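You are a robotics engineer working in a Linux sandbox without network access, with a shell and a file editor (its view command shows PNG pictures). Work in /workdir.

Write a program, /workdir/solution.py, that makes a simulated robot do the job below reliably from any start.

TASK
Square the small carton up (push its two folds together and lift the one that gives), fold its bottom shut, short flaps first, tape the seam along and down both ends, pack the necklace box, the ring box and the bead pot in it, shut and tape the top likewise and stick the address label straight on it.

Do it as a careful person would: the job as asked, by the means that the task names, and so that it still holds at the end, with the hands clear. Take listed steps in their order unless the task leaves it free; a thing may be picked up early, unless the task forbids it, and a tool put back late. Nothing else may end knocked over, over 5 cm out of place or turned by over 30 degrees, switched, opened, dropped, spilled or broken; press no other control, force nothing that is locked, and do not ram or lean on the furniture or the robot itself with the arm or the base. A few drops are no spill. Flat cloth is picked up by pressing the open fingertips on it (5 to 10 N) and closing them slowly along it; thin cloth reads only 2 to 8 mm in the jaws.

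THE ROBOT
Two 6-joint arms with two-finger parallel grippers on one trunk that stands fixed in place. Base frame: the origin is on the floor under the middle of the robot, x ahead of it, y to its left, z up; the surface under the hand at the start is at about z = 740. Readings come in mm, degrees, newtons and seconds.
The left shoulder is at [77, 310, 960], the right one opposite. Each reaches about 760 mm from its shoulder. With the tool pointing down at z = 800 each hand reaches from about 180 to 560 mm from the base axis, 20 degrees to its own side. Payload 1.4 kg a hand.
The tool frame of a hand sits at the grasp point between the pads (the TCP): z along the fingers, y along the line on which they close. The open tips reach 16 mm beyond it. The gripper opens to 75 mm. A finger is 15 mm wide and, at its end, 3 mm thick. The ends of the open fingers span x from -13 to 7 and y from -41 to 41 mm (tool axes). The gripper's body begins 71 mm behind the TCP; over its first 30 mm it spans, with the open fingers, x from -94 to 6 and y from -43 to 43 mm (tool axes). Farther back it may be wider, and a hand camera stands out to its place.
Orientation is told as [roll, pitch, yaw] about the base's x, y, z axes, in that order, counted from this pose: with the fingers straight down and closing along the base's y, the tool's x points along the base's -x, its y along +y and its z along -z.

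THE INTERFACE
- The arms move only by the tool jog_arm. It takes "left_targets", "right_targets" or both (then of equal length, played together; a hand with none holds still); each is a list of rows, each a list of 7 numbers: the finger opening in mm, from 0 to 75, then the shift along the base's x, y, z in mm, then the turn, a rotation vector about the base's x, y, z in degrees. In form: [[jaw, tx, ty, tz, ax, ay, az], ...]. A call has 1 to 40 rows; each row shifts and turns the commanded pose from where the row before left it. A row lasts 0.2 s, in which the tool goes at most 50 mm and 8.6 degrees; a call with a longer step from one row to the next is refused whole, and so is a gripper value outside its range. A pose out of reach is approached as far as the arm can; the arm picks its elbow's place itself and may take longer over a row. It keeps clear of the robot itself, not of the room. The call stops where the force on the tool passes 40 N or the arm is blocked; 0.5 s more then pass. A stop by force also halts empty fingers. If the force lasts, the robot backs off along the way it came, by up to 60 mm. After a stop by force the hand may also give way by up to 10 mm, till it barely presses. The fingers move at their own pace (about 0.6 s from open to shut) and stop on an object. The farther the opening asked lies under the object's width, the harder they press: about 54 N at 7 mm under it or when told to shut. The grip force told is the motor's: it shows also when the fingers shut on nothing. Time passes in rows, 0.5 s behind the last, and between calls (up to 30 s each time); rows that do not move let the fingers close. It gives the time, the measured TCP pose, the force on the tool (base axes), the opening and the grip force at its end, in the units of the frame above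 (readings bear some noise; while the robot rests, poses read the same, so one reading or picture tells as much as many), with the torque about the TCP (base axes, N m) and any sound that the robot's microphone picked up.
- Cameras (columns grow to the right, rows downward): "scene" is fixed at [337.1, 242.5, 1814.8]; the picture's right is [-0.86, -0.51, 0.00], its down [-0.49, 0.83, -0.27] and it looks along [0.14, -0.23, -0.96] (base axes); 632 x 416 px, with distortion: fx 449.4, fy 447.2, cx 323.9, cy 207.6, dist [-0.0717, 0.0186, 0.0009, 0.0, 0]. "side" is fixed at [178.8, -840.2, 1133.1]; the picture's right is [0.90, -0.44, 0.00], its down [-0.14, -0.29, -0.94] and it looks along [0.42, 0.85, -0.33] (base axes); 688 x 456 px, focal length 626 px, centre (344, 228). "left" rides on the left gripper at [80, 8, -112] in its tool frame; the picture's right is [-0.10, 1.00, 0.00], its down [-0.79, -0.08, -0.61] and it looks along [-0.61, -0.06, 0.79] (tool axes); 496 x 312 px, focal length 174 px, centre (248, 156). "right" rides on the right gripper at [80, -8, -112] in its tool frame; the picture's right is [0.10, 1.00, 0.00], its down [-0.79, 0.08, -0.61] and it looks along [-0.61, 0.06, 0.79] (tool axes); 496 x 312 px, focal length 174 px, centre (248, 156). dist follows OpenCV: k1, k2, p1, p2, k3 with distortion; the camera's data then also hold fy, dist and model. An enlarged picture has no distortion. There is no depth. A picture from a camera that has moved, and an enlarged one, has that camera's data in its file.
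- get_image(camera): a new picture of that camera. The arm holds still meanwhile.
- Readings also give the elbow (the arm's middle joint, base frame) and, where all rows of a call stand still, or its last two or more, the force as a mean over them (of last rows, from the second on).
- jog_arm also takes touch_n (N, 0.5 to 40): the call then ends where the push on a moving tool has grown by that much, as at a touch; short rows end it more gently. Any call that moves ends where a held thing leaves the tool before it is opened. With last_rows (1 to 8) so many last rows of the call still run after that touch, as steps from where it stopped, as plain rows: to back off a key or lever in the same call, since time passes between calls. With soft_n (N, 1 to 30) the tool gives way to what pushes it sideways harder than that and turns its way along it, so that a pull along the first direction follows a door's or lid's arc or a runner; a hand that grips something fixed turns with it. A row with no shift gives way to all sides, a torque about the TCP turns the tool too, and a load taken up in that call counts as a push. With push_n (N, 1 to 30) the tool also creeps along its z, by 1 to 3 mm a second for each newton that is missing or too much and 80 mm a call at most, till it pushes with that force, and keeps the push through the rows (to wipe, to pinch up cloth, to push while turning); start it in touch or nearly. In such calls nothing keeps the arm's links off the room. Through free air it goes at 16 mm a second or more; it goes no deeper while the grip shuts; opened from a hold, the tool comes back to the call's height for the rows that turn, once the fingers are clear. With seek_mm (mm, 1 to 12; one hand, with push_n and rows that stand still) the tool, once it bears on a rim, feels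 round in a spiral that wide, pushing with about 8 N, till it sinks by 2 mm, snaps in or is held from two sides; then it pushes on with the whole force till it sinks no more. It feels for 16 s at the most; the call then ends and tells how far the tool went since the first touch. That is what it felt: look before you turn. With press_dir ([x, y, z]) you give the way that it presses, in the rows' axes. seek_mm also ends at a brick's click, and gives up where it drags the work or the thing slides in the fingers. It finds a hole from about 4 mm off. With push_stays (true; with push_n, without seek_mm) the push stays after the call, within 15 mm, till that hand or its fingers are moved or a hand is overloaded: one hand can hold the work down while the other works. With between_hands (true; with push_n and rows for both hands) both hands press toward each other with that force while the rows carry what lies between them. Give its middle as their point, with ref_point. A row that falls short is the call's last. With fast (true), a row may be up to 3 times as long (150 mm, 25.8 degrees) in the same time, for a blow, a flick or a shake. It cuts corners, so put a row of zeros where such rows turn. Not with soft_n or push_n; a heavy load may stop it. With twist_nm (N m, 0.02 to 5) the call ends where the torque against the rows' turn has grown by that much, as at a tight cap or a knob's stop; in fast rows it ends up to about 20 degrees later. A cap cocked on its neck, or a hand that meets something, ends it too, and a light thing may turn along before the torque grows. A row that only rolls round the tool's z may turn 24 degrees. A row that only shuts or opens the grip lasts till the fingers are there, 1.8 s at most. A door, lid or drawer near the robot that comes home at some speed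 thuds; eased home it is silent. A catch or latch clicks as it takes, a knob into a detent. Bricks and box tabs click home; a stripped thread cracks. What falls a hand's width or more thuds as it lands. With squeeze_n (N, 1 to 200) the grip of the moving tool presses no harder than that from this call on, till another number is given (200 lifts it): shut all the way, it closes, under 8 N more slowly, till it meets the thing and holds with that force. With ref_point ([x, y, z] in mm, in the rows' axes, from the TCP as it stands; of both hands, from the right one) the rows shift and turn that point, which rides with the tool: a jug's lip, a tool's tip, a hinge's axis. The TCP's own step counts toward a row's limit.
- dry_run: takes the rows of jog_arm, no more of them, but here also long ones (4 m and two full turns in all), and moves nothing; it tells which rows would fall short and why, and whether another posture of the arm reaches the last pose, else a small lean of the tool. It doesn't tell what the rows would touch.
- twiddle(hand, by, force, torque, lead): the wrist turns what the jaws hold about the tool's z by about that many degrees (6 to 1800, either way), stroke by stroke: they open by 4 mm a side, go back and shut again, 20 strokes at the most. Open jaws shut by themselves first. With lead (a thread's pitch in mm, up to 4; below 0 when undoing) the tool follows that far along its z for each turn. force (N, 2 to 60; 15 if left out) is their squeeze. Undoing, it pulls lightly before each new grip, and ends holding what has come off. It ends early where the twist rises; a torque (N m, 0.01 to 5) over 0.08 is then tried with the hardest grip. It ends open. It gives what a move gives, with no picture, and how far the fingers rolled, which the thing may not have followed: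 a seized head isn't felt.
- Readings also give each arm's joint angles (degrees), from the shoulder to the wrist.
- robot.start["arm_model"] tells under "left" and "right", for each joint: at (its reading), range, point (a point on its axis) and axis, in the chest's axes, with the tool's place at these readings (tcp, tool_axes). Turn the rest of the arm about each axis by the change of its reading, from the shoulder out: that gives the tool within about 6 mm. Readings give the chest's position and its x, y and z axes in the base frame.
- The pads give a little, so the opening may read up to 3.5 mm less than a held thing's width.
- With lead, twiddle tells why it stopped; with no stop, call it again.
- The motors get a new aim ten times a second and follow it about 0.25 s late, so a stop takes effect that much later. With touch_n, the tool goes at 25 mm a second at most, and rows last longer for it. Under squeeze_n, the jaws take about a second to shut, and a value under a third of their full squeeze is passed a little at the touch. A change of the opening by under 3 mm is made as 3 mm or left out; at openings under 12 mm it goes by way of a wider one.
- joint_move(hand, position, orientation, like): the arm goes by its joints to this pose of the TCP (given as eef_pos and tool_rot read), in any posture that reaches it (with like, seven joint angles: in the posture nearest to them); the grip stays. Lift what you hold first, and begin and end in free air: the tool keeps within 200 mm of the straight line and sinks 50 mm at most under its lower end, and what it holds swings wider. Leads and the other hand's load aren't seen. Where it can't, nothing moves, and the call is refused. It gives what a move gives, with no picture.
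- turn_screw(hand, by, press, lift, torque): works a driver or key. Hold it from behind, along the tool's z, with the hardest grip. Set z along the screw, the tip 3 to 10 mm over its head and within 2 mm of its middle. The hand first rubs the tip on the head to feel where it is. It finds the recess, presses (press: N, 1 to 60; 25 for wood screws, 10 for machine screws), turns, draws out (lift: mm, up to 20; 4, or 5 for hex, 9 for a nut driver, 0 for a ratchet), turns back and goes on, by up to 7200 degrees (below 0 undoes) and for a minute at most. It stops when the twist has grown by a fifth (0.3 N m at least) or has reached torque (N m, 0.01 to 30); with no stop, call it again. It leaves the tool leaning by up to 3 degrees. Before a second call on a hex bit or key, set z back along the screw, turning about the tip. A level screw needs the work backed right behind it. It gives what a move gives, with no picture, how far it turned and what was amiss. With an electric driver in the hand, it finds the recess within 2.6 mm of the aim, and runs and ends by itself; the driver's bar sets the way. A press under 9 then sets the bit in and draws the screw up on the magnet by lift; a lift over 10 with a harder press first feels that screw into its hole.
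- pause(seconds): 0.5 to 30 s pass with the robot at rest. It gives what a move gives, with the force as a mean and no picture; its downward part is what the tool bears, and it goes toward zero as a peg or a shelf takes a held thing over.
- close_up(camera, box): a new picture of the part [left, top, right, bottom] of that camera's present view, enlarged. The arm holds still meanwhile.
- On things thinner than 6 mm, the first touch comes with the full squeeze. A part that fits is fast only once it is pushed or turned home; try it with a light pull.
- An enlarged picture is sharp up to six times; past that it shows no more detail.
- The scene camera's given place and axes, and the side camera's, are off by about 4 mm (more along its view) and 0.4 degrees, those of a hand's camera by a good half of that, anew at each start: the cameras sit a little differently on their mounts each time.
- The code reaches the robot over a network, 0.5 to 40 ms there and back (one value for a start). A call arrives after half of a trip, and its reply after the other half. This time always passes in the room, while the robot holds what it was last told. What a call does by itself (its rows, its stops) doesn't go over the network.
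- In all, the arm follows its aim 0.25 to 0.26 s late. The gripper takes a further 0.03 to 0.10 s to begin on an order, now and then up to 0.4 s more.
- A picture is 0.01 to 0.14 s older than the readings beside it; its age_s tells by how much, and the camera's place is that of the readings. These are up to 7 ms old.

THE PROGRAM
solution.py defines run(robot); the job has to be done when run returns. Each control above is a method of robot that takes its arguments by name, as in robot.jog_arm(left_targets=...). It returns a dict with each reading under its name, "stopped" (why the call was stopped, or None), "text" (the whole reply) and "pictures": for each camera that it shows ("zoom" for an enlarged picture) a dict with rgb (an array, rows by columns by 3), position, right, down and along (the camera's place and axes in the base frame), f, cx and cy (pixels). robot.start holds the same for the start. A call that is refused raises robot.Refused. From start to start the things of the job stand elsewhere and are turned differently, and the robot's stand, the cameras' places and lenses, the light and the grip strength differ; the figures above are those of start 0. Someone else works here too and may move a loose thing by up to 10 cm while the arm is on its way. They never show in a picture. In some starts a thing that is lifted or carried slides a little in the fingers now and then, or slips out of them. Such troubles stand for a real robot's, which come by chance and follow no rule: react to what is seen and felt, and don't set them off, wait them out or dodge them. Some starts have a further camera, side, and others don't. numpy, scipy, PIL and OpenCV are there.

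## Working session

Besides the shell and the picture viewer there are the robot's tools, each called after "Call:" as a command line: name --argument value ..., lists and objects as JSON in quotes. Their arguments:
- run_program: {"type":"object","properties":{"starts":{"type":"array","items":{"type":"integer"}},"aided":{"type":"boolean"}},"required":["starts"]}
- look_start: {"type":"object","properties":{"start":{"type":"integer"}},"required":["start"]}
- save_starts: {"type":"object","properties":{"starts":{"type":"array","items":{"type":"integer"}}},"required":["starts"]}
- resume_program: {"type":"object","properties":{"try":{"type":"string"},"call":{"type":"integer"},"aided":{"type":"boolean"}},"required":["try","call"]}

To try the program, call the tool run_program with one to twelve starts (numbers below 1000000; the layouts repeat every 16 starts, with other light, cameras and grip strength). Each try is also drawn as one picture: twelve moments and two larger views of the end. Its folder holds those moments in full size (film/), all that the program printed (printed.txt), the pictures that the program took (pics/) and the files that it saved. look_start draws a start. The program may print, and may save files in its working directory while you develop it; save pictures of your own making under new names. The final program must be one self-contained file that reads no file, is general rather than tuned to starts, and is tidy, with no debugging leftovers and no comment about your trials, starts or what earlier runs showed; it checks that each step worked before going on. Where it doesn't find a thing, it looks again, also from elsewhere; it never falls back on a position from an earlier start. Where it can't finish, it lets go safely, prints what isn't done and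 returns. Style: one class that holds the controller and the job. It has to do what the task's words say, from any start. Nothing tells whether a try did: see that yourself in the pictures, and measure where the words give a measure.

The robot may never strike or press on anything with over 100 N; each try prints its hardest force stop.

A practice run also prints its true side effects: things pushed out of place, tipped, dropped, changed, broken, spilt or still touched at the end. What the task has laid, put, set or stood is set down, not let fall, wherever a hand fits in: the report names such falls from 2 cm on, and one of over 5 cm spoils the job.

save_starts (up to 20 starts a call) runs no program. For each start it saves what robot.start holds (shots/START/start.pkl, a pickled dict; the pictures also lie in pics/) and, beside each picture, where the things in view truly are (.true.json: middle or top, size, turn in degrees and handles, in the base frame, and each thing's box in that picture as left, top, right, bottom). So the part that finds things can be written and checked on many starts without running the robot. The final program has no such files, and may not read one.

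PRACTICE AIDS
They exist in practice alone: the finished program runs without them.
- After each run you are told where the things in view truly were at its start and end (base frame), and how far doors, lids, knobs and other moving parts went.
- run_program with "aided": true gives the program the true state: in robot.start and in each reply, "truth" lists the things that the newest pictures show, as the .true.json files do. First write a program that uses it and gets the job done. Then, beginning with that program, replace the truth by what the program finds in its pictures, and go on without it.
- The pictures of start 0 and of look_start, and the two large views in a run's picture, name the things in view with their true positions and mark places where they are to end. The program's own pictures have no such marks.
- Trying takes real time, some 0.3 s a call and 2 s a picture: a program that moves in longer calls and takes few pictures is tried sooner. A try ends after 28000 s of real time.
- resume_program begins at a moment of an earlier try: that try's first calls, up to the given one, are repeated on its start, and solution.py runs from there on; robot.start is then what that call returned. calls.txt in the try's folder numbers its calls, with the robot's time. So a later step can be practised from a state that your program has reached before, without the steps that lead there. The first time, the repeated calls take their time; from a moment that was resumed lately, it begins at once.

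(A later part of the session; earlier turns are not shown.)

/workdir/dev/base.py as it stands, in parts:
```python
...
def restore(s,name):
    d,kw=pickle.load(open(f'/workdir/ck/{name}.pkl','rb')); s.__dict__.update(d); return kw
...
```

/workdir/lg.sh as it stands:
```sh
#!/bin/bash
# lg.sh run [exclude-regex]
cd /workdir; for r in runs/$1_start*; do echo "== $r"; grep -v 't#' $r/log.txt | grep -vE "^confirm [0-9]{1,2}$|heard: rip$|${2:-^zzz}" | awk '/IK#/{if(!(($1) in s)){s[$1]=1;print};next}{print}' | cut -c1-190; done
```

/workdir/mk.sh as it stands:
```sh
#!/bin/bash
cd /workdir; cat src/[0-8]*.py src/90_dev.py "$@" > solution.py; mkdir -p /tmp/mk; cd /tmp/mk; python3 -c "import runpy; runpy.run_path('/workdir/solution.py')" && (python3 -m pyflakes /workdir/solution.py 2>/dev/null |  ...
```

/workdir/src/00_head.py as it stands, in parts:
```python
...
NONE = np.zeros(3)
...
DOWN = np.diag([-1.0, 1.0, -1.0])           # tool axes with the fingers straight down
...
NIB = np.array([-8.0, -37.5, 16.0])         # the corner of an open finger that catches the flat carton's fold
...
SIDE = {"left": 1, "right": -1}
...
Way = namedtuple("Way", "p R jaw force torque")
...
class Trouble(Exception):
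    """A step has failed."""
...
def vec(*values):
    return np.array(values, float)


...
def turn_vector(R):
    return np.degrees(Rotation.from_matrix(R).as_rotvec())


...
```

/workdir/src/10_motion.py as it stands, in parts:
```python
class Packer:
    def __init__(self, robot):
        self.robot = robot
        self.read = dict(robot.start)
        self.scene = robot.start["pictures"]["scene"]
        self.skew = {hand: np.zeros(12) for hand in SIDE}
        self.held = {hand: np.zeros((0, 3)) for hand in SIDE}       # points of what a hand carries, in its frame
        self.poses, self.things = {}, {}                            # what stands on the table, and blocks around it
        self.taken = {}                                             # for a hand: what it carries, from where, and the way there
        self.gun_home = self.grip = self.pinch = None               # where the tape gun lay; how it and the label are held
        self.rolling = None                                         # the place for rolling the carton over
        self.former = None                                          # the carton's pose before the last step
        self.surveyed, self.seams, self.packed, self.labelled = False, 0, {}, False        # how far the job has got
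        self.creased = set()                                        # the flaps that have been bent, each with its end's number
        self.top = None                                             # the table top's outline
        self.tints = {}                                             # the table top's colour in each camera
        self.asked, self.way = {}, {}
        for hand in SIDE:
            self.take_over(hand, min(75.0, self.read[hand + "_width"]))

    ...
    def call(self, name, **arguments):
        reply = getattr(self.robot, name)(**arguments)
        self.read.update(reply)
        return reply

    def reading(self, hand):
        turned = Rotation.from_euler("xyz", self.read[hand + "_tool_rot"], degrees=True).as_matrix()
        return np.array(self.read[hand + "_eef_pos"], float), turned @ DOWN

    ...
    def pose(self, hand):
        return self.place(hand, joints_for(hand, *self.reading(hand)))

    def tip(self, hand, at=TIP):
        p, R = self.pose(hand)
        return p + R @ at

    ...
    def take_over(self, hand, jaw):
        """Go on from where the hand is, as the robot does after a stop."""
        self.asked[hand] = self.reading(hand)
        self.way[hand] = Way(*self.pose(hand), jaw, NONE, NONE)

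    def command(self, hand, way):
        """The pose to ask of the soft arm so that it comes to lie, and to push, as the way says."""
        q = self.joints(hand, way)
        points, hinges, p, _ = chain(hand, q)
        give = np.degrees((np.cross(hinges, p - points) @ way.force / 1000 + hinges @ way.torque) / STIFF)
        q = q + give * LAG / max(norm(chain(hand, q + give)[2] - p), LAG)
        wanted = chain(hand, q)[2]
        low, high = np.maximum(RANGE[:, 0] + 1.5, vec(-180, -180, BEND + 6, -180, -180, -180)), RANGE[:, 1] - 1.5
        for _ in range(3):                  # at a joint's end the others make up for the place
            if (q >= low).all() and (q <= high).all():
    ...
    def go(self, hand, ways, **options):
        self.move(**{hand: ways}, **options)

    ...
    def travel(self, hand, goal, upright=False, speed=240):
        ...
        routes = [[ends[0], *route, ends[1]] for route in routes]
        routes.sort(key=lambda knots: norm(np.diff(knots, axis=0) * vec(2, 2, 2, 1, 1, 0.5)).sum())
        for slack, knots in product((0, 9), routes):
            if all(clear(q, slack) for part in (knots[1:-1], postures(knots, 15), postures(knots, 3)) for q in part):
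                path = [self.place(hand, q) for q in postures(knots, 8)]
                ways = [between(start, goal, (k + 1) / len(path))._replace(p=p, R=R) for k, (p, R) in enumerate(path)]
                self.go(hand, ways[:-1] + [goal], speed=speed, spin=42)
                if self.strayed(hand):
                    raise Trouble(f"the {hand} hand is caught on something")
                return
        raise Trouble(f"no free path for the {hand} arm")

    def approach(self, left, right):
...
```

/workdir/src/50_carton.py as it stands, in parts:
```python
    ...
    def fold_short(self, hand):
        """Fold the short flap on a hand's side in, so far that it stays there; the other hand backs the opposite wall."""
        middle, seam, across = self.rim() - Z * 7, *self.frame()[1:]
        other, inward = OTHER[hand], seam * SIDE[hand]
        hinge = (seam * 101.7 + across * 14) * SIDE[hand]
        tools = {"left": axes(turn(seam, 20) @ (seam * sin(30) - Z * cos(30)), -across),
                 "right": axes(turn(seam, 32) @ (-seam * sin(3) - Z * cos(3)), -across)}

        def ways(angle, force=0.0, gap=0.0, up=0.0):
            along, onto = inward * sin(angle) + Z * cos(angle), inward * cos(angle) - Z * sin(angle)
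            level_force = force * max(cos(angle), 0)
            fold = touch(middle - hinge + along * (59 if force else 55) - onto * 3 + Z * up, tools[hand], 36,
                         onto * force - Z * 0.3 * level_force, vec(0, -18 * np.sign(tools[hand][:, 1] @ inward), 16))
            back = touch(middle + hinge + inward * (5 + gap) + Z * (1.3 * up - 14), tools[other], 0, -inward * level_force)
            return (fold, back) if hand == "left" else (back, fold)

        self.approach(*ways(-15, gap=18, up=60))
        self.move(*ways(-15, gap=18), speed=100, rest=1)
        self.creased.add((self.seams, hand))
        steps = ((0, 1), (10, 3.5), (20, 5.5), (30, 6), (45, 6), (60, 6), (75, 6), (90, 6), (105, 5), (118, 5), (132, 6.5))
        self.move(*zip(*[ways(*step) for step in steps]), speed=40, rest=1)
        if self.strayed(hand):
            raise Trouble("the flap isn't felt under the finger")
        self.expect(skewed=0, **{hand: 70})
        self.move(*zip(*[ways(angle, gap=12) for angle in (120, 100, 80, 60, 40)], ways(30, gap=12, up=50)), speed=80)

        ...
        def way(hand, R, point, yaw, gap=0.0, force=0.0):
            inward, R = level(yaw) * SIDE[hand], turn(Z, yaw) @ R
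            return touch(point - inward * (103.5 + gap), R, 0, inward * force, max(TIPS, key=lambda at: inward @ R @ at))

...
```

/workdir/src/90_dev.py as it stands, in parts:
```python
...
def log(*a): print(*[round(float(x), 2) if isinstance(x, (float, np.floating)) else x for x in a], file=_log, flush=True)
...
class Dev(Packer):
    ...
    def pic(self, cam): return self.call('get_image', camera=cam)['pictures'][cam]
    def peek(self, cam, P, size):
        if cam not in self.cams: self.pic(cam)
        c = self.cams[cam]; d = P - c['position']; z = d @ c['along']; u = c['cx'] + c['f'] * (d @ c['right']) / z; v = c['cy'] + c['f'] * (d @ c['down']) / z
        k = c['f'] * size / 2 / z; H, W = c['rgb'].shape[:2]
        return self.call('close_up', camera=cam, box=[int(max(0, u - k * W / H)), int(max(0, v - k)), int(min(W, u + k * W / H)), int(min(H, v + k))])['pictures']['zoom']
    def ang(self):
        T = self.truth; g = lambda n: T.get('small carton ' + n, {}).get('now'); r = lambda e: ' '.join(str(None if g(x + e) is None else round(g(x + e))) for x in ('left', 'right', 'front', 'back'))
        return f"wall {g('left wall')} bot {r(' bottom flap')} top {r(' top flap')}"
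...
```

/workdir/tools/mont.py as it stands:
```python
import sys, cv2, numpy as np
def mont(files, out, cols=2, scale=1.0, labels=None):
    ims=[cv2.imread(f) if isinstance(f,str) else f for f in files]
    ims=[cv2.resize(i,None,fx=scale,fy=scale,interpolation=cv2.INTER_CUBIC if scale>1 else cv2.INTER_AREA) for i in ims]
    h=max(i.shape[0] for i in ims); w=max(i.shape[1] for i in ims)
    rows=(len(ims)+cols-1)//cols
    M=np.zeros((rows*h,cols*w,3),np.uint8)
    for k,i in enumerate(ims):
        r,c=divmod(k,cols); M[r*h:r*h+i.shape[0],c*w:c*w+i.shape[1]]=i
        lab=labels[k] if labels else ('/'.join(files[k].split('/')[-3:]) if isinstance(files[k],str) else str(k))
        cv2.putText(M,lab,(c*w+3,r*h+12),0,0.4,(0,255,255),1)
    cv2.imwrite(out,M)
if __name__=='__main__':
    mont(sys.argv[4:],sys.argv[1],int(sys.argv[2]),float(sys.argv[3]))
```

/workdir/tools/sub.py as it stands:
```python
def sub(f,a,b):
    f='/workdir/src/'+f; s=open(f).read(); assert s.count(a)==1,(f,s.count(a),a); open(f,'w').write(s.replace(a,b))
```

```bash
cd /workdir; cut -c1-220 runs/125_start58/log.txt | head -70; ./lg.sh 112 | awk '/== runs\/112_start58/,/END/' | head -60
```

```text
STEP #106 215s square the carton up
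confirm 0
flat 328.19
span 23 304.6
   m#122 0.02 [ 450 -163  -81   90    8    0    0    0    0    0] [ 451.6 -168.2  -79.9] wall 79.5 bot 0 1 1 0 top 0 0 0 0
STEP #123 256s stand the carton with its bottom up
confirm 0
   m#133 0.13 [ 473 -168  -54    0  -25    0    0    0   -3    0] [ 474.7 -160.3  -61.8] wall 65.7 bot 0 1 1 -5 top 0 0 2 0
STEP #134 283s fold the bottom's right flap
confirm 0
#139 [  8   1 122] [-7 -1] -1 wall 67.9 bot 0 0 1 -5 l [-120  -14  157] [5 0 2] [1 0 1] 0 lag 5 1 F [0 0 0] r [ 92  21 248] [-9  7 26] [3 1 1] 36 lag 27 4 F [ 0 -1  5]
#141 [ 13  -3 121] [-8  0] -2 wall 70.6 bot 0 10 1 -5 l [-104  -13  156] [3 1 1] [1 0 0] 0 lag 5 2 F [-2 -1 -1] r [ 81  21 247] [-6  7 18] [3 1 1] 36 lag 20 4 F [ 1 -1  4]
#143 [ 17  -8 121] [-6  0] -1 wall 73.6 bot 0 31 1 -7 l [-98 -13 159] [9 1 4] [ 1 -1  0] 0 lag 17 5 F [-2 -1  0] r [ 59  21 239] [-17   7  10] [2 3 2] 36 lag 24 5 F [3 0 5]
#145 [ 36 -11 121] [-3  0] -1 wall 75.3 bot 0 14 1 -8 l [-77 -13 175] [30  1 20] [ 1 -6  1] 0 lag 7 2 F [0 0 0] r [ 18   2 210] [-49 -12 -16] [-4 10  3] 36 lag 9 2 F [0 0 0]
#147 [ 36 -11 121] [-2  0] -1 wall 75.3 bot 0 14 1 -8 l [-77 -13 175] [30  1 20] [ 1 -6  1] 0 lag 7 2 F [-1 -1  0] r [  5  -1 200] [-52 -15 -22] [-6 11  3] 36 lag 11 3 F [0 1 1]
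#149 [ 36 -11 121] [-2  0] -1 wall 75.3 bot 0 14 1 -8 l [-78 -13 174] [29  1 20] [ 1 -6  1] 0 lag 5 1 F [ 1  1 -2] r [ -4  -5 186] [-48 -19 -28] [-6 11  3] 36 lag 12 3 F [2 2 0]
#151 [ 36 -11 121] [-2  0] -1 wall 75.3 bot 0 14 1 -8 l [-85 -14 168] [22  0 14] [ 0 -5  1] 0 lag 4 1 F [4 1 1] r [ -7  -7 173] [-41 -21 -29] [-7  9  2] 36 lag 13 3 F [2 1 0]
#153 [ 36 -11 121] [-2  0] -1 wall 75.3 bot 0 14 1 -8 l [-94 -14 160] [12  0  6] [ 1 -2  1] 0 lag 4 1 F [-1 -1  0] r [ -5  -7 158] [-32 -21 -30] [-6  8  1] 36 lag 13 3 F [1 1 1]
#155 [ 36 -11 121] [-2  0] -1 wall 75.3 bot 0 14 1 -8 l [-102  -14  155] [5 0 1] [1 0 0] 0 lag 5 1 F [2 0 1] r [  3  -6 146] [-22 -20 -27] [-6  5  0] 36 lag 14 3 F [1 1 0]
#157 [ 36 -11 121] [-2  0] -1 wall 75.3 bot 0 14 1 -8 l [-102  -14  155] [5 0 1] [1 0 1] 0 lag 5 1 F [-1  0  0] r [ 14   1 141] [-12 -13 -16] [-4  3  0] 36 lag 14 3 F [0 0 1]
#159 [ 38 -10 121] [-2  0] -1 wall 75.9 bot 0 14 1 -8 l [-102  -14  155] [5 0 1] [1 0 0] 0 lag 5 1 F [0 0 1] r [ 23   4 139] [ -8 -10  -5] [-3  2 -1] 36 lag 21 3 F [-1  1  5]
#161 [ 43  -5 121] [-2  0] -1 wall 78.6 bot 0 14 1 -8 l [-102  -14  155] [5 0 1] [1 0 1] 0 lag 5 1 F [0 0 0] r [ 43   7 137] [ 5 -7  5] [-2 -1 -2] 36 lag 28 3 F [-2 -2  5]
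#163 [ 41  -4 122] [-3  0] -1 wall 76.8 bot 0 14 2 -8 l [-115  -14  151] [ 3  0 -4] [1 1 0] 0 lag 5 1 F [2 0 1] r [ 23  14 143] [-12   0  -1] [0 3 1] 36 lag 11 3 F [2 2 1]
#165 [ 41  -4 121] [-3  0] -1 wall 76.8 bot 0 14 2 -8 l [-116  -14  150] [ 3  0 -4] [1 1 0] 0 lag 5 1 F [2 0 0] r [ 17  14 159] [-12   0  -4] [0 3 1] 36 lag 12 3 F [0 0 0]
#167 [ 41  -4 121] [-3  0] -1 wall 76.8 bot 0 14 2 -8 l [-116  -14  150] [ 3  0 -4] [1 1 0] 0 lag 5 1 F [0 0 0] r [ 17  15 178] [-13   1  -4] [0 3 1] 36 lag 12 3 F [ 0  0 -1]
#169 [ 41  -4 121] [-3  0] -1 wall 76.8 bot 0 14 2 -8 l [-116  -14  151] [ 3  0 -4] [1 1 0] 0 lag 5 1 F [ 1 -1 -1] r [ 25  14 197] [-13   0  -3] [0 3 1] 36 lag 12 3 F [-1 -1  0]
#171 [ 41  -4 121] [-3  0] -1 wall 76.8 bot 0 14 2 -8 l [-116  -14  151] [ 3  0 -4] [1 1 0] 0 lag 5 1 F [1 1 0] r [ 37  15 215] [-13   1   1] [0 3 1] 36 lag 13 3 F [-1 -3 -1]
#173 [ 41  -4 121] [-3  0] -1 wall 76.8 bot 0 14 2 -8 l [-116  -13  214] [ 3  1 -5] [1 1 0] 0 lag 6 1 F [-2  0  0] r [ 46  16 269] [-13   2   1] [0 3 1] 36 lag 13 3 F [-2 -4 -2]
   flaps [ 496.7 -199.6  -51.5    0.   -12.8    0.    16.     0.    -3.     0. ] against [ 496.7 -199.6  -51.5    0.   -12.8    0.    70.     0.    -3.     0. ]
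   m#176 0.13 [ 496 -198  -51    0  -13    0   16    0   -3    0] [ 494.3 -196.3  -54.5] wall 76.8 bot 0 14 2 -8 top 0 0 0 1
STEP #177 325s stand the carton with its bottom up
confirm 0
   flaps [ 470.4 -171.2  -53.2    0.   -17.2    0.    12.     0.    -3.     0. ] against [ 470.4 -171.2  -53.2    0.   -17.2    0.     0.     0.    -3.     0. ]
   m#187 0.15 [ 471 -172  -53    0  -17    0   12    0   -3    0] [ 471.4 -168.9  -58.1] wall 74.4 bot 0 14 1 -5 top 0 0 2 1
STEP #188 346s fold the bottom's right flap
confirm 0
#193 [  4  -2 121] [-7 -1] 0 wall 74.4 bot 0 14 1 -5 l [-122  -12  158] [3 2 3] [1 0 1] 0 lag 5 1 F [0 0 0] r [ 89  15 219] [-12   1  -3] [0 3 1] 36 lag 11 3 F [0 1 0]
#195 [ 10  -3 123] [-4  1] 0 wall 78.4 bot 0 19 1 -5 l [-105  -13  156] [1 1 1] [1 0 1] 0 lag 6 2 F [-3  0  0] r [ 75  14 224] [-11   0  -4] [0 3 1] 36 lag 4 1 F [ 1  0 -2]
#197 [  9  -1 124] [3 3] 0 wall 87.5 bot 0 31 1 -5 l [-103  -13  157] [4 1 2] [1 0 0] 0 lag 22 6 F [-3 -2  0] r [ 61  16 223] [-15   2  -5] [0 3 1] 36 lag 13 3 F [5 1 0]
#199 [  7   0 123] [7 1] 0 wall 93.5 bot 0 40 0 -5 l [-103  -14  157] [4 0 3] [1 0 0] 0 lag 34 8 F [-5  0  0] r [ 52  14 216] [-14   0 -10] [-1  3  1] 36 lag 28 6 F [6 2 2]
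#201 [  7   0 121] [8 0] 0 wall 94.0 bot 0 52 -1 -5 l [-102  -14  157] [4 0 3] [1 0 0] 0 lag 34 8 F [-5  0  2] r [ 40  13 211] [-17  -1 -11] [-1  4  2] 36 lag 29 6 F [4 0 1]
#203 [  7   0 121] [8 0] 0 wall 94.0 bot 0 61 -2 -5 l [-103  -14  157] [4 0 2] [1 0 0] 0 lag 27 7 F [-5 -1  2] r [ 35  13 205] [-9 -1 -9] [-1  3  1] 36 lag 34 7 F [6 1 3]
#205 [  6   1 121] [8 0] 0 wall 93.1 bot 0 74 -2 -5 l [-103  -13  157] [3 1 3] [1 0 0] 0 lag 18 5 F [0 0 1] r [ 27  13 194] [-7 -1 -7] [-1  2  1] 36 lag 33 7 F [4 1 4]
#207 [  6   0 121] [9 0] 0 wall 92.6 bot 0 92 -2 -5 l [-104  -14  156] [2 0 1] [1 0 0] 0 lag 9 3 F [-2 -1  0] r [ 17  11 176] [-10  -3 -11] [-2  3  1] 36 lag 24 5 F [1 0 2]
#209 [  6   0 121] [9 0] 0 wall 92.6 bot 0 104 -2 -5 l [-105  -14  155] [2 0 0] [1 1 0] 0 lag 2 1 F [-2 -1  0] r [ 16   9 162] [ -9  -5 -10] [-2  2  1] 36 lag 20 4 F [1 1 2]
#211 [  6   0 121] [9 0] 0 wall 92.6 bot 0 114 -2 -5 l [-105  -14  155] [2 0 0] [1 1 0] 0 lag 2 1 F [0 0 1] r [ 19  10 152] [-6 -4 -5] [-1  2  0] 36 lag 19 3 F [1 1 2]
#213 [  7   0 121] [8 0] 0 wall 92.6 bot 0 123 -2 -5 l [-105  -14  155] [2 0 0] [1 1 0] 0 lag 2 1 F [-1 -1  0] r [ 27  10 142] [-4 -4 -3] [-1  1 -1] 36 lag 20 3 F [2 1 2]
#215 [ 22   4 121] [2 0] 0 wall 87.8 bot 0 123 0 -5 l [-105  -14  155] [2 0 0] [1 1 0] 0 lag 2 1 F [-1 -1  0] r [ 42  14 141] [4 0 8] [ 0 -1 -1] 36 lag 32 5 F [-1  1  3]
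#217 [ 32   4 121] [2 0] 0 wall 87.2 bot 0 91 0 -5 l [-115  -14  151] [ 3  0 -3] [1 1 0] 0 lag 5 1 F [ 1 -1 -1] r [ 22  15 146] [-13   1   1] [0 3 1] 36 lag 12 3 F [-1 -2  0]
#219 [ 32   4 121] [2 0] 0 wall 87.2 bot 0 67 0 -5 l [-115  -14  151] [ 3  0 -3] [1 1 0] 0 lag 5 1 F [1 0 1] r [ 17  14 159] [-12   0  -4] [0 3 1] 36 lag 12 3 F [ 0 -2  0]
#221 [ 32   4 121] [2 0] 0 wall 87.2 bot 0 67 0 -5 l [-115  -14  151] [ 3  0 -3] [1 1 0] 0 lag 5 1 F [2 0 0] r [ 17  14 179] [-13   0  -3] [0 3 1] 36 lag 13 3 F [-1  0  0]
#223 [ 32   4 121] [2 0] 0 wall 87.2 bot 0 67 0 -5 l [-115  -14  151] [ 3  0 -3] [1 1 0] 0 lag 5 1 F [0 0 0] r [ 23  16 200] [-14   2   0] [0 3 1] 36 lag 14 3 F [-1  0 -1]
#225 [ 32   4 121] [2 0] 0 wall 87.2 bot 0 67 0 -5 l [-115  -14  151] [ 3  0 -3] [1 1 0] 0 lag 5 1 F [0 0 0] r [ 37  15 215] [-14   1   1] [0 2 1] 36 lag 13 2 F [-2 -4 -1]
#227 [ 31   4 121] [2 0] 0 wall 87.2 bot 0 67 0 -5 l [-115  -13  213] [ 4  1 -7] [1 1 0] 0 lag 8 1 F [ 0  0 -1] r [ 45  14 271] [-13   0   3] [0 2 1] 36 lag 13 2 F [-1 -3 -2]
   m#230 0.11 [ 491 -189  -52    0   -2    0   70    0   -3    0] [ 492.5 -193.3  -51.9] wall 87.2 bot 0 67 0 -5 top 0 0 1 1
STEP #231 389s slide the carton to where it can fold the bottom's left flap
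confirm 0
   m#241 0.12 [ 448 -172  -59    0   -5    0   70    0   -3    0] [ 449.4 -176.   -59.9] wall 85.2 bot 0 67 0 -5 top 0 0 1 1
STEP #242 421s fold the bottom's left flap
confirm 0
#247 [  6  -2 121] [-3  0] 0 wall 85.2 bot 0 67 0 -5 l [-99 -14 229] [ 5  0 -1] [1 1 0] 36 lag 5 1 F [ 1 -1  0] r [111  13 158] [-13  -1   3] [0 3 1] 0 lag 13 3 F [1 1 1]
#249 [ -1   0 121] [-2  0] 0 wall 85.2 bot 6 67 0 -5 l [-92 -14 233] [-3  0 -4] [1 1 0] 36 lag 9 3 F [-3  0 -1] r [100  12 153] [-7 -2 -2] [0 2 1] 0 lag 1 1 F [3 2 0]
#251 [ -3   0 121] [-1  0] 0 wall 87.4 bot 17 67 0 -5 l [-83 -15 231] [-4 -1 -5] [0 2 0] 36 lag 18 5 F [-2  1  1] r [ 97  13 153] [-9 -1 -2] [0 2 1] 0 lag 14 3 F [7 4 0]
#253 [-11  -1 121] [4 0] 0 wall 92.1 bot 38 67 0 -5 l [-71 -15 223] [ -2  -1 -12] [1 2 0] 36 lag 20 6 F [-5  0  1] r [ 89  13 152] [-17  -1  -2] [0 3 1] 0 lag 18 4 F [6 1 1]
#255 [-11  -1 121] [4 0] 0 wall 92.1 bot 50 67 0 -5 l [-63 -15 215] [ -3  -1 -15] [0 3 0] 36 lag 16 4 F [-5  0  2] r [ 89  13 152] [-17  -1  -2] [0 3 1] 0 lag 18 4 F [5 1 0]
#257 [-11  -1 121] [4 0] 0 wall 92.2 bot 68 67 0 -5 l [-54 -14 201] [ -7   0 -21] [0 4 0] 36 lag 11 3 F [-7  1  1] r [ 89  13 152] [-17  -1  -2] [0 3 1] 0 lag 12 3 F [3 1 0]
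#259 [-11  -1 121] [4 0] 0 wall 92.2 bot 82 67 0 -5 l [-49 -14 189] [-13   0 -21] [0 5 0] 36 lag 12 2 F [-2  1  3] r [ 90  13 153] [-17  -1  -2] [0 3 1] 0 lag 4 1 F [3 0 0]
#261 [-10  -2 121] [3 0] 0 wall 92.3 bot 100 67 0 -5 l [-45 -14 172] [-15   0 -25] [0 6 0] 36 lag 15 2 F [-1 -1  2] r [ 91  13 152] [-16  -1  -2] [0 3 1] 0 lag 5 1 F [ 1 -1 -1]
#263 [-10  -2 121] [3 0] 0 wall 92.2 bot 114 67 0 -5 l [-43 -13 155] [-15   1 -25] [0 5 0] 36 lag 22 3 F [-4  0  2] r [ 92  13 154] [-14  -1  -1] [0 3 1] 0 lag 13 3 F [ 0  0 -1]
#265 [-10  -2 121] [3 0] 0 wall 92.2 bot 126 67 0 -5 l [-46 -15 141] [-17  -1 -24] [0 6 0] 36 lag 21 3 F [1 0 3] r [ 92  13 154] [-14  -1   0] [0 3 1] 0 lag 13 3 F [-1 -1  0]
== runs/112_start58
STEP #0 0s find all things
STEP #39 94s lay the tape gun ready
seen tape gun [ 492.5 -564.8    5.2] 0.07
seen tape gun [ 495.3 -564.2    5. ] 0.07
STEP #54 115s square the carton up
seen necklace box [599.1 -40.8   8.3   0. ] 0.06
seen necklace box [600.4 -39.2   8.5   0. ] 0.08
seen necklace box [371.9  38.3   8.6   0. ] 0.03
seen necklace box [372.2  37.3   8.4   0. ] 0.03
flat 338.6
span 23 322.96
   !#96 stopped in row 7 (right hand): the force on the tool passed its limit at 40 N (the readings are from after the stop); the commanded pose is now the measured one
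TROUBLE #96 an arm was stopped (stopped in row 7 (right hand): the force on the tool passed its limit at 40 N (the readings are from after the stop); the commanded pose is now the measured o
   m#105 0.00 []  wall None bot None None None None top None None None None
moved necklace box [390.4 276.4   8.9   0. ] 0.05
STEP #106 215s square the carton up
flat 327.77
span 23 305.27
   m#122 0.02 [ 450 -161  -81   90    8    0    0    0    0    0]  wall None bot None None None None top None None None None
STEP #123 257s stand the carton with its bottom up
   m#133 0.13 [ 467 -172  -54    0  -24    0    0    0   -3    0]  wall None bot None None None None top None None None None
STEP #134 285s fold the bottom's right flap
   m#143 0.15 [ 488 -204  -51    0  -11    0   73    0   -3    0]  wall None bot None None None None top None None None None
STEP #144 319s slide the carton to where it can fold the bottom's left flap
   m#154 0.19 [ 454 -179  -55    0  -16    0   73    0   -3    0]  wall None bot None None None None top None None None None
STEP #155 358s fold the bottom's left flap
   m#164 0.15 [ 446 -160  -54    0   -3   73   73    0   -3    0]  wall None bot None None None None top None None None None
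STEP #165 392s slide the carton to where it can fold the bottom's far flap
   m#175 0.13 [ 453 -177  -55    0   -2   73   73    0   -3    0]  wall None bot None None None None top None None None None
STEP #176 428s fold the bottom's far flap
   !#185 stopped in row 9 (left hand): the arm was blocked; the commanded pose is now the measured one
TROUBLE #185 an arm was stopped (stopped in row 9 (left hand): the arm was blocked; the commanded pose is now the measured one) ['fold_long:1317', 'go:522', 'move:1866', 'move:519', 'play:54
   IK#186 left [ 397.9 -118.5 1006.8] [ 61.3  37.8 123.  -88.2 108.3 -79.4] -0.2
   IK#187 left [ 397.9 -118.5 1006.8] [ 61.3  37.8 123.  -88.2 108.3 -79.4] -0.2
   other [ 483.4 -137.6  -40.8   90.    -0.3    0.     0.     0.     0.     0. ] 0.03 against [ 495.6 -114.1  -39.2    0.    -2.4   73.    73.     0.    -3.     0. ] 0.55
   m#193 0.03 [ 483 -138  -41   90    0    0    0    0    0    0]  wall None bot None None None None top None None None None
STEP #194 473s stand the carton with its bottom up
confirm 255
TROUBLE #198 the flap wasn't caught ['stand:1259']
   m#206 0.03 [ 497 -123  -45   90    0    0    0    0    0    0]  wall None bot None None None None top None None None None
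STEP #207 511s stand the carton with its bottom up
confirm 201
TROUBLE #211 the flap wasn't caught ['stand:1259']
   m#219 0.03 [ 512 -110  -48   90    0    0    0    0    0    0]  wall None bot None None None None top None None None None
STEP #220 550s stand the carton with its bottom up
confirm 115
TROUBLE #224 the flap wasn't caught ['stand:1259']
   m#232 0.03 [ 508 -102  -51   90    0    0    0    0    0    0]  wall None bot None None None None top None None None None
STEP #233 582s stand the carton with its bottom up
END cpu 94.93
```

```bash
cd /workdir; cat > dev/x.py <<'EOF'
def main(c,n):
    c.restore('112_58_106')
    def lag(h): 
        p,R=c.reading(h); return np.concatenate([p-c.asked[h][0], turn_vector(R@c.asked[h][1].T)])
    def probe(h):
        out=[]
        w=c.way[h]
        for d in (X,-X,Y,-Y,Z,-Z):
            c.go(h,[w._replace(p=w.p+d*40),w],rest=2); out.append(lag(h)); log(h,d,out[-1])
        log(h,'mean',np.mean(out,0))
    for h in SIDE:
        probe(h)
        try:
            r=c.call('dry_run',**{h+'_targets':[[75,0,0,900,0,0,0]]}); log(r['text'])
        except Exception as e: log(repr(e))
        p,R=c.asked[h]
        e=Rotation.from_matrix(R@DOWN.T).as_euler('xyz',degrees=True)
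        t=c.read['time_s']
        r=c.call('joint_move',hand=h,position=[float(v) for v in p],orientation=[float(v) for v in e]); log(r['text']); log('dt',c.read['time_s']-t,'after',lag(h))
        probe(h)
EOF
./mk.sh dev/x.py
```

```text
built
```

Call:
resume_program --try "112_start58" --call 106

```text
start 58: the program ran to its end; ended at 252 s after 28 calls; force stops 0; side effects: none; picture: runs/126_start58/film.png
truly, at the start (base frame, mm): small carton middle [475.0, -180.0, 742.0], turned -90.0 degrees; necklace box middle [601.0, -38.0, 753.0], turned 9.0 degrees; small carton inside top [430.0, -180.0, 813.0], turned -90.0 degrees; ring box middle [441.0, 187.0, 758.0], turned -140.0 degrees; bead pot middle [342.0, 143.0, 767.0], turned -43.0 degrees; address label middle [588.0, 80.0, 815.0], turned -90.0 degrees; small carton front bottom flap middle [389.0, -180.0, 742.0], turned to 0.0 degrees (shut 90.0, open 0.0); small carton left bottom flap middle [393.0, -150.0, 748.0], turned to 0.0 degrees (shut 90.0, open 0.0); small carton back bottom flap middle [389.0, -320.0, 751.0], turned to 0.0 degrees (shut 90.0, open 0.0); small carton right bottom flap middle [392.0, -350.0, 744.0], turned to -0.0 degrees (shut 90.0, open 0.0); small carton left wall middle [475.0, -150.0, 748.0], turned to 2.0 degrees (shut 90.0, open 0.0); small carton back wall middle [475.0, -320.0, 751.0], turned to 178.0 degrees (shut 90.0, open 0.0); small carton right wall middle [475.0, -350.0, 744.0], turned to 2.0 degrees (shut 90.0, open 0.0); small carton left top flap middle [557.0, -150.0, 748.0], turned to 0.0 degrees (shut 90.0, open 0.0); small carton front top flap middle [561.0, -180.0, 742.0], turned to 0.0 degrees (shut 90.0,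 open 0.0); small carton back top flap middle [561.0, -320.0, 751.0], turned to 0.0 degrees (shut 90.0, open 0.0)
truly, at the end (base frame, mm): necklace box middle [392.0, 282.0, 753.0], turned 9.0 degrees; small carton inside top [412.0, -168.0, 813.0], turned -82.0 degrees; ring box middle [441.0, 187.0, 758.0], turned -140.0 degrees; bead pot middle [342.0, 143.0, 767.0], turned -43.0 degrees; address label middle [588.0, 80.0, 815.0], turned -90.0 degrees; small carton back bottom flap middle [390.0, -305.0, 791.0], turned to 0.1 degrees (shut 90.0, open 0.0); small carton right bottom flap middle [399.0, -338.0, 765.0], turned to 0.9 degrees (shut 90.0, open 0.0); red tape gun middle [502.0, -562.0, 769.0], turned 30.0 degrees; small carton right wall middle [481.0, -327.0, 765.0], turned to 18.8 degrees (shut 90.0, open 0.0); small carton back wall middle [476.0, -292.0, 791.0], turned to 161.2 degrees (shut 90.0, open 0.0)
truly, parts that move: small carton front bottom flap turns from 90 (shut) to 0 (open) degrees: 0 at the start, 0 to 0 on the way, 0 at the end; small carton left bottom flap turns from 90 (shut) to 0 (open) degrees: 0 at the start, 0 to 0 on the way, 0 at the end; small carton back bottom flap turns from 90 (shut) to 0 (open) degrees: 0 at the start, 0 to 0.1 on the way, 0.1 at the end; small carton right bottom flap turns from 90 (shut) to 0 (open) degrees: -0 at the start, -0 to 0.9 on the way, 0.9 at the end; small carton left wall turns from 90 (shut) to 0 (open) degrees: 2 at the start, 2 to 2 on the way, 2 at the end; small carton back wall turns from 90 (shut) to 0 (open) degrees: 178 at the start, 161.2 to 178 on the way, 161.2 at the end; small carton right wall turns from 90 (shut) to 0 (open) degrees: 2 at the start, 2 to 18.8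 on the way, 18.8 at the end; small carton left top flap turns from 90 (shut) to 0 (open) degrees: 0 at the start, 0 to 0 on the way, 0 at the end
```

```bash
cd /workdir; cut -c1-400 runs/126_start58/log.txt
```

```text
left [1. 0. 0.] [ 3.5 -0.1 -1.2  0.9 -0.3 -0.3]
left [-1. -0. -0.] [ 1.  -3.2 -2.2  0.5 -0.5 -0.5]
left [0. 1. 0.] [ 4.7  0.7 -2.7  0.6 -0.7 -0.4]
left [-0. -1. -0.] [ 3.3 -2.9 -2.6  0.7 -0.3 -0.3]
left [0. 0. 1.] [ 3.8 -1.4 -2.2  0.7 -0.1 -0.3]
left [-0. -0. -1.] [ 2.9 -0.9 -2.3  0.9 -0.3 -0.3]
left mean [ 3.2 -1.3 -2.2  0.7 -0.4 -0.3]
left hand would fall short: row 1 (row 1: joint 4 at its end (1 is at the shoulder); short by 782.0 mm and 0.0 degrees; no clear posture reaches the last pose from here)
time_s: 225.8
left_eef_pos: [233.3, 541.6, 1008.9]
left_tool_rot: [3.6, -21.6, 46.4]
left_ft_force: [-0.5, -0.8, 0.0]
left_moment: [-0.01, -0.01, 0.04]
left_width: 75.1
left_grip_force: 0.0
left_joint angles: [-52.7, -4.9, 0.0, 102.9, 60.1, 91.3, -5.9]
left_elbow: [59.1, 298.0, 1222.9]
right_eef_pos: [234.6, -510.3, 998.9]
right_tool_rot: [3.4, -16.9, -49.9]
right_ft_force: [0.0, -0.7, 0.0]
right_moment: [-0.01, 0.0, -0.01]
right_width: 75.1
right_grip_force: 0.0
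right_joint angles: [-52.5, -5.6, 0.0, 105.1, 63.8, 85.8, -2.5]
right_elbow: [57.2, -296.3, 1223.1]
chest position: [-0.0, 0.1, 960.0]
chest axes: [[1.0, 0.0, 0.0], [0.0, 1.0, 0.0], [0.0, 0.0, 1.0]]
stops so far: 1, the hardest at 40 N
dt 0.7 after [ 0.1  0.2 -0.2  0.5 -0.2 -0. ]
left [1. 0. 0.] [ 0.7  1.2 -0.4  0.   0.2  0.1]
left [-1. -0. -0.] [ 1.   0.5 -0.1 -0.2 -0.   0. ]
left [0. 1. 0.] [ 2.4  3.2 -0.  -0.2  0.   0.1]
left [-0. -1. -0.] [ 1.   0.9  0.2  0.1 -0.   0.1]
left [0. 0. 1.] [ 1.2  0.1 -2.3 -0.4  0.3  0. ]
left [-0. -0. -1.] [ 1.2  1.9 -0.1 -0.1  0.   0.2]
left mean [ 1.2  1.3 -0.5 -0.1  0.1  0.1]
right [1. 0. 0.] [-7.  10.1 -0.5  1.4 -2.2 -0.1]
right [-1. -0. -0.] [-8.5 11.6 -2.1  2.4 -2.4  0.1]
right [0. 1. 0.] [-8.1 12.6 -0.2  1.6 -2.   0.1]
right [-0. -1. -0.] [-5.9  9.1 -0.3  1.9 -2.6  0.1]
right [0. 0. 1.] [-5.8 10.7 -1.5  2.3 -2.4  0.2]
right [-0. -0. -1.] [-6.9 11.3 -0.6  2.1 -2.5  0.1]
right mean [-7.  10.9 -0.9  1.9 -2.3  0.1]
right hand would fall short: row 1 (row 1: joint 4 at its end (1 is at the shoulder); short by 797.0 mm and 0.0 degrees; no clear posture reaches the last pose from here)
time_s: 243.7
left_eef_pos: [234.5, 543.4, 1009.2]
left_tool_rot: [3.3, -21.0, 46.8]
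left_ft_force: [0.7, 0.3, -0.7]
left_moment: [0.01, -0.02, 0.02]
left_width: 75.1
left_grip_force: 0.1
left_joint angles: [-52.9, -3.9, 0.0, 101.8, 60.8, 91.1, -5.8]
left_elbow: [61.1, 302.0, 1223.0]
right_eef_pos: [237.0, -519.4, 997.3]
right_tool_rot: [0.4, -16.8, -49.0]
right_ft_force: [-1.7, 0.9, -1.2]
right_moment: [0.02, 0.02, 0.05]
right_width: 75.1
right_grip_force: 0.0
right_joint angles: [-51.3, -3.7, 0.0, 103.6, 63.3, 88.9, -2.3]
right_elbow: [62.1, -302.0, 1222.9]
chest position: [-0.0, 0.1, 960.0]
chest axes: [[1.0, 0.0, 0.0], [0.0, 1.0, 0.0], [0.0, 0.0, 1.0]]
stops so far: 1, the hardest at 40 N
dt 0.8 after [-1.4  1.1 -0.7  0.1 -0.2  0.4]
right [1. 0. 0.] [ 1.2 -2.2 -0.9 -0.1  0.4 -0.2]
right [-1. -0. -0.] [-2.2 -0.1 -1.1  0.2  0.1  0.2]
right [0. 1. 0.] [ 0.2  2.4 -2.4  0.2  0.6 -0.1]
right [-0. -1. -0.] [ 3.1 -2.9 -0.9 -0.2 -0.7  0. ]
right [0. 0. 1.] [ 1.  -1.1 -0.4  0.4 -0.2  0. ]
right [-0. -0. -1.] [-0.3  0.3 -3.3  0.3 -0.2 -0.1]
right mean [ 0.5 -0.6 -1.5  0.1  0.  -0. ]
END cpu 0.16
```

```bash
cd /workdir; cat > /tmp/e.py <<'EOF'
exec(open('/workdir/tools/sub.py').read())
sub('10_motion.py','''        self.asked, self.way = {}, {}
''','''        self.asked, self.way = {}, {}                               # the pose asked of each arm, and what it is meant to give
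        self.adrift = set()                                         # the arms whose asked pose is only roughly known
''')
sub('10_motion.py','''        self.way[hand] = Way(*self.pose(hand), jaw, NONE, NONE)

''','''        self.way[hand] = Way(*self.pose(hand), jaw, NONE, NONE)
        self.adrift.update(SIDE)

    def anchor(self, hand):
        """Rows only shift the asked pose, so name it outright once the hand is in free air again."""
        p, R = self.asked[hand]
        self.call("joint_move", hand=hand, position=p.tolist(), like=list(self.read[hand + "_joint angles"]),
                  orientation=Rotation.from_matrix(R @ DOWN).as_euler("xyz", degrees=True).tolist())
        self.adrift.remove(hand)

''')
sub('10_motion.py','''                    raise Trouble(f"the {hand} hand is caught on something")
''','''                    raise Trouble(f"the {hand} hand is caught on something")
                if hand in self.adrift:
                    self.anchor(hand)
''')
sub('50_carton.py','(118, 5), (132, 6.5))','(118, 5), (129, 6))')
EOF
python3 /tmp/e.py; grep -n "def \|joint" tools/fake.py | head -30; sed -n 88,100p runs/112_start58/calls.txt | cut -c1-200; ./lg.sh 112 | awk '/== runs\/112_start53/,/STEP.*stand/' | head -30;  grep -h "^span\|^flat" runs/1{0,1}*/log.txt | paste - - | sort | uniq | head -50
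cat > dev/x.py <<'EOF'
def main(c,n):
    c.restore('112_58_54')
    for cam in ('scene','side'):
        try:
            c.pic(cam); c.peek(cam, vec(470,-370,780), 260)
        except Exception as e: log(repr(e))
    c.pic('right')
    for h in SIDE: log(h,c.tip(h), c.tip(h,NIB), c.read[h+'_ft_force'])
    log(c.ang())
EOF
./mk.sh dev/x.py
```

```text
6:    def __init__(s,n):
8:    def jog_arm(s,left_targets=None,right_targets=None,**kw):
21:    def __init__(s,n):
35:    def trace(s,*a): pass
36:    def reading(s,h): return s.command(h,s.way[h]._replace(force=NONE,torque=NONE)) if h in s.way else super().reading(h)
38:    def survey(s):
40:    def measure(s):
42:    def packed_in(s,name): s.packed[name]=NONE; return True
43:    def find_label(s): s.know("label",(*s.label[:2],s.label[2]+90)); return vec(*s.label[:2],815),s.label[2]+90
44:    def label_stuck(s): return True
45:    def sight(s,*a): pass
46:    def next_step(s):
50:    def look(s,c): return View(*[0]*8)
51:    def overview(s,*a): return View(*[0]*8)
52:    def locate(s,name,views,guess,*a,**k): return vec(*guess),0.05
53:    def measure_flat(s): pass
54:    def tip(s,h,at=TIP):
59:    def pick(s,hand,name,plan):
61:    def move(s,left=None,right=None,**kw):
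64:                q=s.joints(h,w); sl=leeway(h,q); s.least=min(s.least,sl)
68:                d=s.__dict__.setdefault('stat',{}).setdefault(name,[99,99,'',0,0,0]); c1,c0=s.command(h,w),s.command(h,w._replace(force=NONE,torque=NONE)); d[4]=max(d[4],round(norm(turn_vector(c1[1]@c0[1].T)))); d[5]=np.maximum(d[5],np.abs(joints_for(h,*c1)-joints_for(h,*c0)).round()); d[3]=max(d[3],round(norm(s.command(h,w)[0]-s.command(h,w._replace(force=NONE,torque=NONE))[0])))
77:    def persistent_load(self, n): return globals()[n]
78:def restored(name,n=2):
88 176.4 s jog_arm
89 182.4 s jog_arm
90 182.4 s close_up
91 183.8 s jog_arm
92 186.5 s jog_arm
93 190.9 s jog_arm
94 193.0 s jog_arm
95 195.0 s jog_arm
96 196.8 s jog_arm
97 199.2 s jog_arm
98 200.7 s jog_arm
99 202.0 s jog_arm
100 204.3 s jog_arm
== runs/112_start53
STEP #0 0s find all things
STEP #40 102s lay the tape gun ready
seen tape gun [ 442.6 -420.1    5.5] 0.06
seen tape gun [ 444.6 -420.7    5.2] 0.05
STEP #56 124s square the carton up
dragged [417.9 -65.7 -90. ] [ 460. -140.  -84.] [ 463.1 -139.   -82.4]
flat 337.76
span 23 322.56
   !#77 stopped in row 8 (right hand): the force on the tool passed its limit at 40 N (the readings are from after the stop); the commanded pose is now the measured one
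TROUBLE #77 an arm was stopped (stopped in row 8 (right hand): the force on the tool passed its limit at 40 N (the readings are from after the stop); the commanded pose is now the measured o
   m#87 0.00 []  wall None bot None None None None top None None None None
STEP #88 197s square the carton up
dragged [ 463.4 -117.6  -88.1] [ 460. -140.  -84.] [ 462.1 -127.9  -82.9]
dragged [ 462.1 -127.9  -82.9] [ 460. -140.  -84.] [ 462.4 -129.6  -83.2]
dragged [ 462.4 -129.6  -83.2] [ 460. -140.  -84.] [ 461.1 -134.9  -83.1]
dragged [ 461.1 -134.9  -83.1] [ 460. -140.  -84.] [ 461.1 -137.5  -83.4]
flat 335.44
span 23 315.41
   m#148 0.03 [ 462 -136  -77   90    6    0    0    0    0    0]  wall None bot None None None None top None None None None
STEP #149 360s stand the carton with its bottom up
flat 10 lag [-51.4  31.8 -63.7] 87.84 12.37 [2.5, -3.9, 16.7] 342.9	flat 11 lag [-56.8  35.2 -68.4] 95.6 13.83 [4.0, -4.1, 19.7] 343.6
flat 12 lag [-60.7  38.1 -72. ] 101.62 14.98 [3.7, -5.1, 18.8] 344.3	flat 14 lag [-71.7  45.4 -79.7] 116.43 17.61 [4.6, -6.6, 20.2] 345.2
flat 16 lag [-83.   52.4 -87.1] 131.18 20.17 [4.2, -3.4, 21.0] 346.1	flat 19 an arm was stopped (stopped in row 3 (left hand): the arm was blocked (hand on something outside); the commanded pose is now the measured one) 347.8
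flat 335.05	span 23 321.15
flat 335.44	span 23 319.68
flat 335.5	span 23 315.48
flat 335.84	span 23 322.27
flat 336.41	span 23 322.76
flat 336.43	span 23 323.53
flat 336.49	span 23 320.26
flat 336.52	span 23 323.49
flat 337.04	span 23 321.04
flat 337.23	span 23 321.82
flat 337.73	span 23 323.99
flat 337.94	span 23 322.32
flat 337.99	span 23 322.38
flat 338.14	span 23 321.72
flat 338.15	span 23 324.45
flat 338.23	span 23 323.18
flat 338.39	span 23 338.55
flat 6 lag [-29.9  18.4 -45.5] 57.49 7.52 [1.9, -2.1, 13.5] 340.0	flat 7 lag [-35.2  21.5 -50.5] 65.2 8.76 [1.6, -2.6, 13.4] 340.7
flat 8 lag [-40.6  25.  -55.2] 72.97 10.06 [2.4, -3.3, 15.4] 341.4	flat 9 lag [-46.2  28.1 -59.2] 80.16 11.12 [1.0, -3.4, 16.5] 342.1
span 23 305.27	flat 336.29
span 23 310.69	flat 332.98
span 23 315.41	flat 337.16
span 23 316.07	flat 336.07
span 23 316.9	flat 334.44
span 23 317.61	flat 336.9
span 23 318.08	flat 337.76
span 23 318.92	flat 335.44
span 23 319.69	flat 338.6
span 23 319.97	flat 337.47
span 23 320.06	flat 336.61
span 23 320.55	flat 334.58
span 23 320.59	flat 4 lag [-19.8  11.5 -34.8] 41.61 4.97 [-2.5, -0.2, 12.9] 339.1
span 23 320.75	flat 336.75
span 23 321.55	flat 335.3
span 23 321.62	flat 333.52
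span 23 322.08	flat 335.81
span 23 322.56	flat 335.44
span 23 322.56	flat 337.0
span 23 322.96	flat 327.77
span 28 322.79	flat 337.33
span 336.28 320.41	span 270.35 238.26
built
```

Call:
resume_program --try "112_start58" --call 95 --aided true

```text
start 58: the program ran to its end; ended at 195 s after 5 calls; force stops 0; side effects: order carton is still touched; order carton right is still touched; order carton left is still touched; picture: runs/127_start58/film.png
truly, at the start (base frame, mm): small carton middle [475.0, -180.0, 742.0], turned -90.0 degrees; necklace box middle [601.0, -38.0, 753.0], turned 9.0 degrees; small carton inside top [430.0, -180.0, 813.0], turned -90.0 degrees; ring box middle [441.0, 187.0, 758.0], turned -140.0 degrees; bead pot middle [342.0, 143.0, 767.0], turned -43.0 degrees; address label middle [588.0, 80.0, 815.0], turned -90.0 degrees; small carton front bottom flap middle [389.0, -180.0, 742.0], turned to 0.0 degrees (shut 90.0, open 0.0); small carton left bottom flap middle [393.0, -150.0, 748.0], turned to 0.0 degrees (shut 90.0, open 0.0); small carton back bottom flap middle [389.0, -320.0, 751.0], turned to 0.0 degrees (shut 90.0, open 0.0); small carton right bottom flap middle [392.0, -350.0, 744.0], turned to -0.0 degrees (shut 90.0, open 0.0); small carton left wall middle [475.0, -150.0, 748.0], turned to 2.0 degrees (shut 90.0, open 0.0); small carton back wall middle [475.0, -320.0, 751.0], turned to 178.0 degrees (shut 90.0, open 0.0); small carton right wall middle [475.0, -350.0, 744.0], turned to 2.0 degrees (shut 90.0, open 0.0); small carton left top flap middle [557.0, -150.0, 748.0], turned to 0.0 degrees (shut 90.0, open 0.0); small carton front top flap middle [561.0, -180.0, 742.0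], turned to 0.0 degrees (shut 90.0, open 0.0); small carton back top flap middle [561.0, -320.0, 751.0], turned to 0.0 degrees (shut 90.0, open 0.0)
truly, at the end (base frame, mm): small carton middle [467.0, -168.0, 742.0], turned -78.0 degrees; necklace box middle [392.0, 282.0, 753.0], turned 9.0 degrees; small carton inside top [423.0, -177.0, 814.0], turned -78.0 degrees; ring box middle [441.0, 187.0, 758.0], turned -140.0 degrees; bead pot middle [342.0, 143.0, 767.0], turned -43.0 degrees; address label middle [588.0, 80.0, 815.0], turned -90.0 degrees; small carton left wall middle [457.0, -123.0, 788.0], turned to 37.8 degrees (shut 90.0, open 0.0); small carton right wall middle [501.0, -320.0, 785.0], turned to 37.8 degrees (shut 90.0, open 0.0); small carton back wall middle [491.0, -275.0, 832.0], turned to 142.2 degrees (shut 90.0, open 0.0); small carton right bottom flap middle [420.0, -338.0, 785.0], turned to -0.0 degrees (shut 90.0, open 0.0); small carton back bottom flap middle [406.0, -294.0, 832.0], turned to 0.0 degrees (shut 90.0, open 0.0); small carton left bottom flap middle [377.0, -140.0, 788.0], turned to 0.0 degrees (shut 90.0, open 0.0); small carton left top flap middle [538.0, -105.0, 788.0], turned to 0.0 degrees (shut 90.0, open 0.0); small carton right top flap middle [581.0, -302.0, 785.0], turned to -0.0 degrees (shut 90.0, open 0.0); small carton front bottom flap middle [383.0, -186.0, 742.0], turned to 0.0 degrees (shut 90.0, open 0.0); small carton front top flap middle [551.0, -149.0, 742.0], turned to 0.0 degrees (shut 90.0, open 0.0)
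truly, parts that move: small carton front bottom flap turns from 90 (shut) to 0 (open) degrees: 0 at the start, 0 to 0 on the way, 0 at the end; small carton left bottom flap turns from 90 (shut) to 0 (open) degrees: 0 at the start, 0 to 0 on the way, 0 at the end; small carton back bottom flap turns from 90 (shut) to 0 (open) degrees: 0 at the start, 0 to 0 on the way, 0 at the end; small carton right bottom flap turns from 90 (shut) to 0 (open) degrees: -0 at the start, -0 to -0 on the way, -0 at the end; small carton left wall turns from 90 (shut) to 0 (open) degrees: 2 at the start, 2 to 37.8 on the way, 37.8 at the end; small carton back wall turns from 90 (shut) to 0 (open) degrees: 178 at the start, 142.2 to 178 on the way, 142.2 at the end; small carton right wall turns from 90 (shut) to 0 (open) degrees: 2 at the start, 2 to 37.8 on the way, 37.8 at the end; small carton left top flap turns from 90 (shut) to 0 (open) degrees: 0 at the start, 0 to 0 on the way, 0 at the end
```

```bash
cd /workdir; cut -c1-400 runs/127_start58/log.txt; ls runs/127_start58/pics | tail -12
```

```text
left [224.1 535.6 983.8] [258.3 518.8 988.3] [-1.3, 0.4, 0.0]
right [ 233.  -540.5  990.2] [ 209.4 -570.6  992.8] [0.5, -1.3, 0.6]
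wall 37.8 bot 0 0 0 0 top 0 0 0 None
END cpu 0.06
119_scene.json
119_scene.png
120_zoom.json
120_zoom.png
121_side.json
121_side.png
122_zoom.json
122_zoom.png
123_right.json
123_right.png
```

```bash
cd /workdir; python3 tools/mont.py /tmp/m.png 2 1 runs/127_start58/pics/12{0_zoom,2_zoom,1_side,3_right}.png
```

```text
(no output)
```

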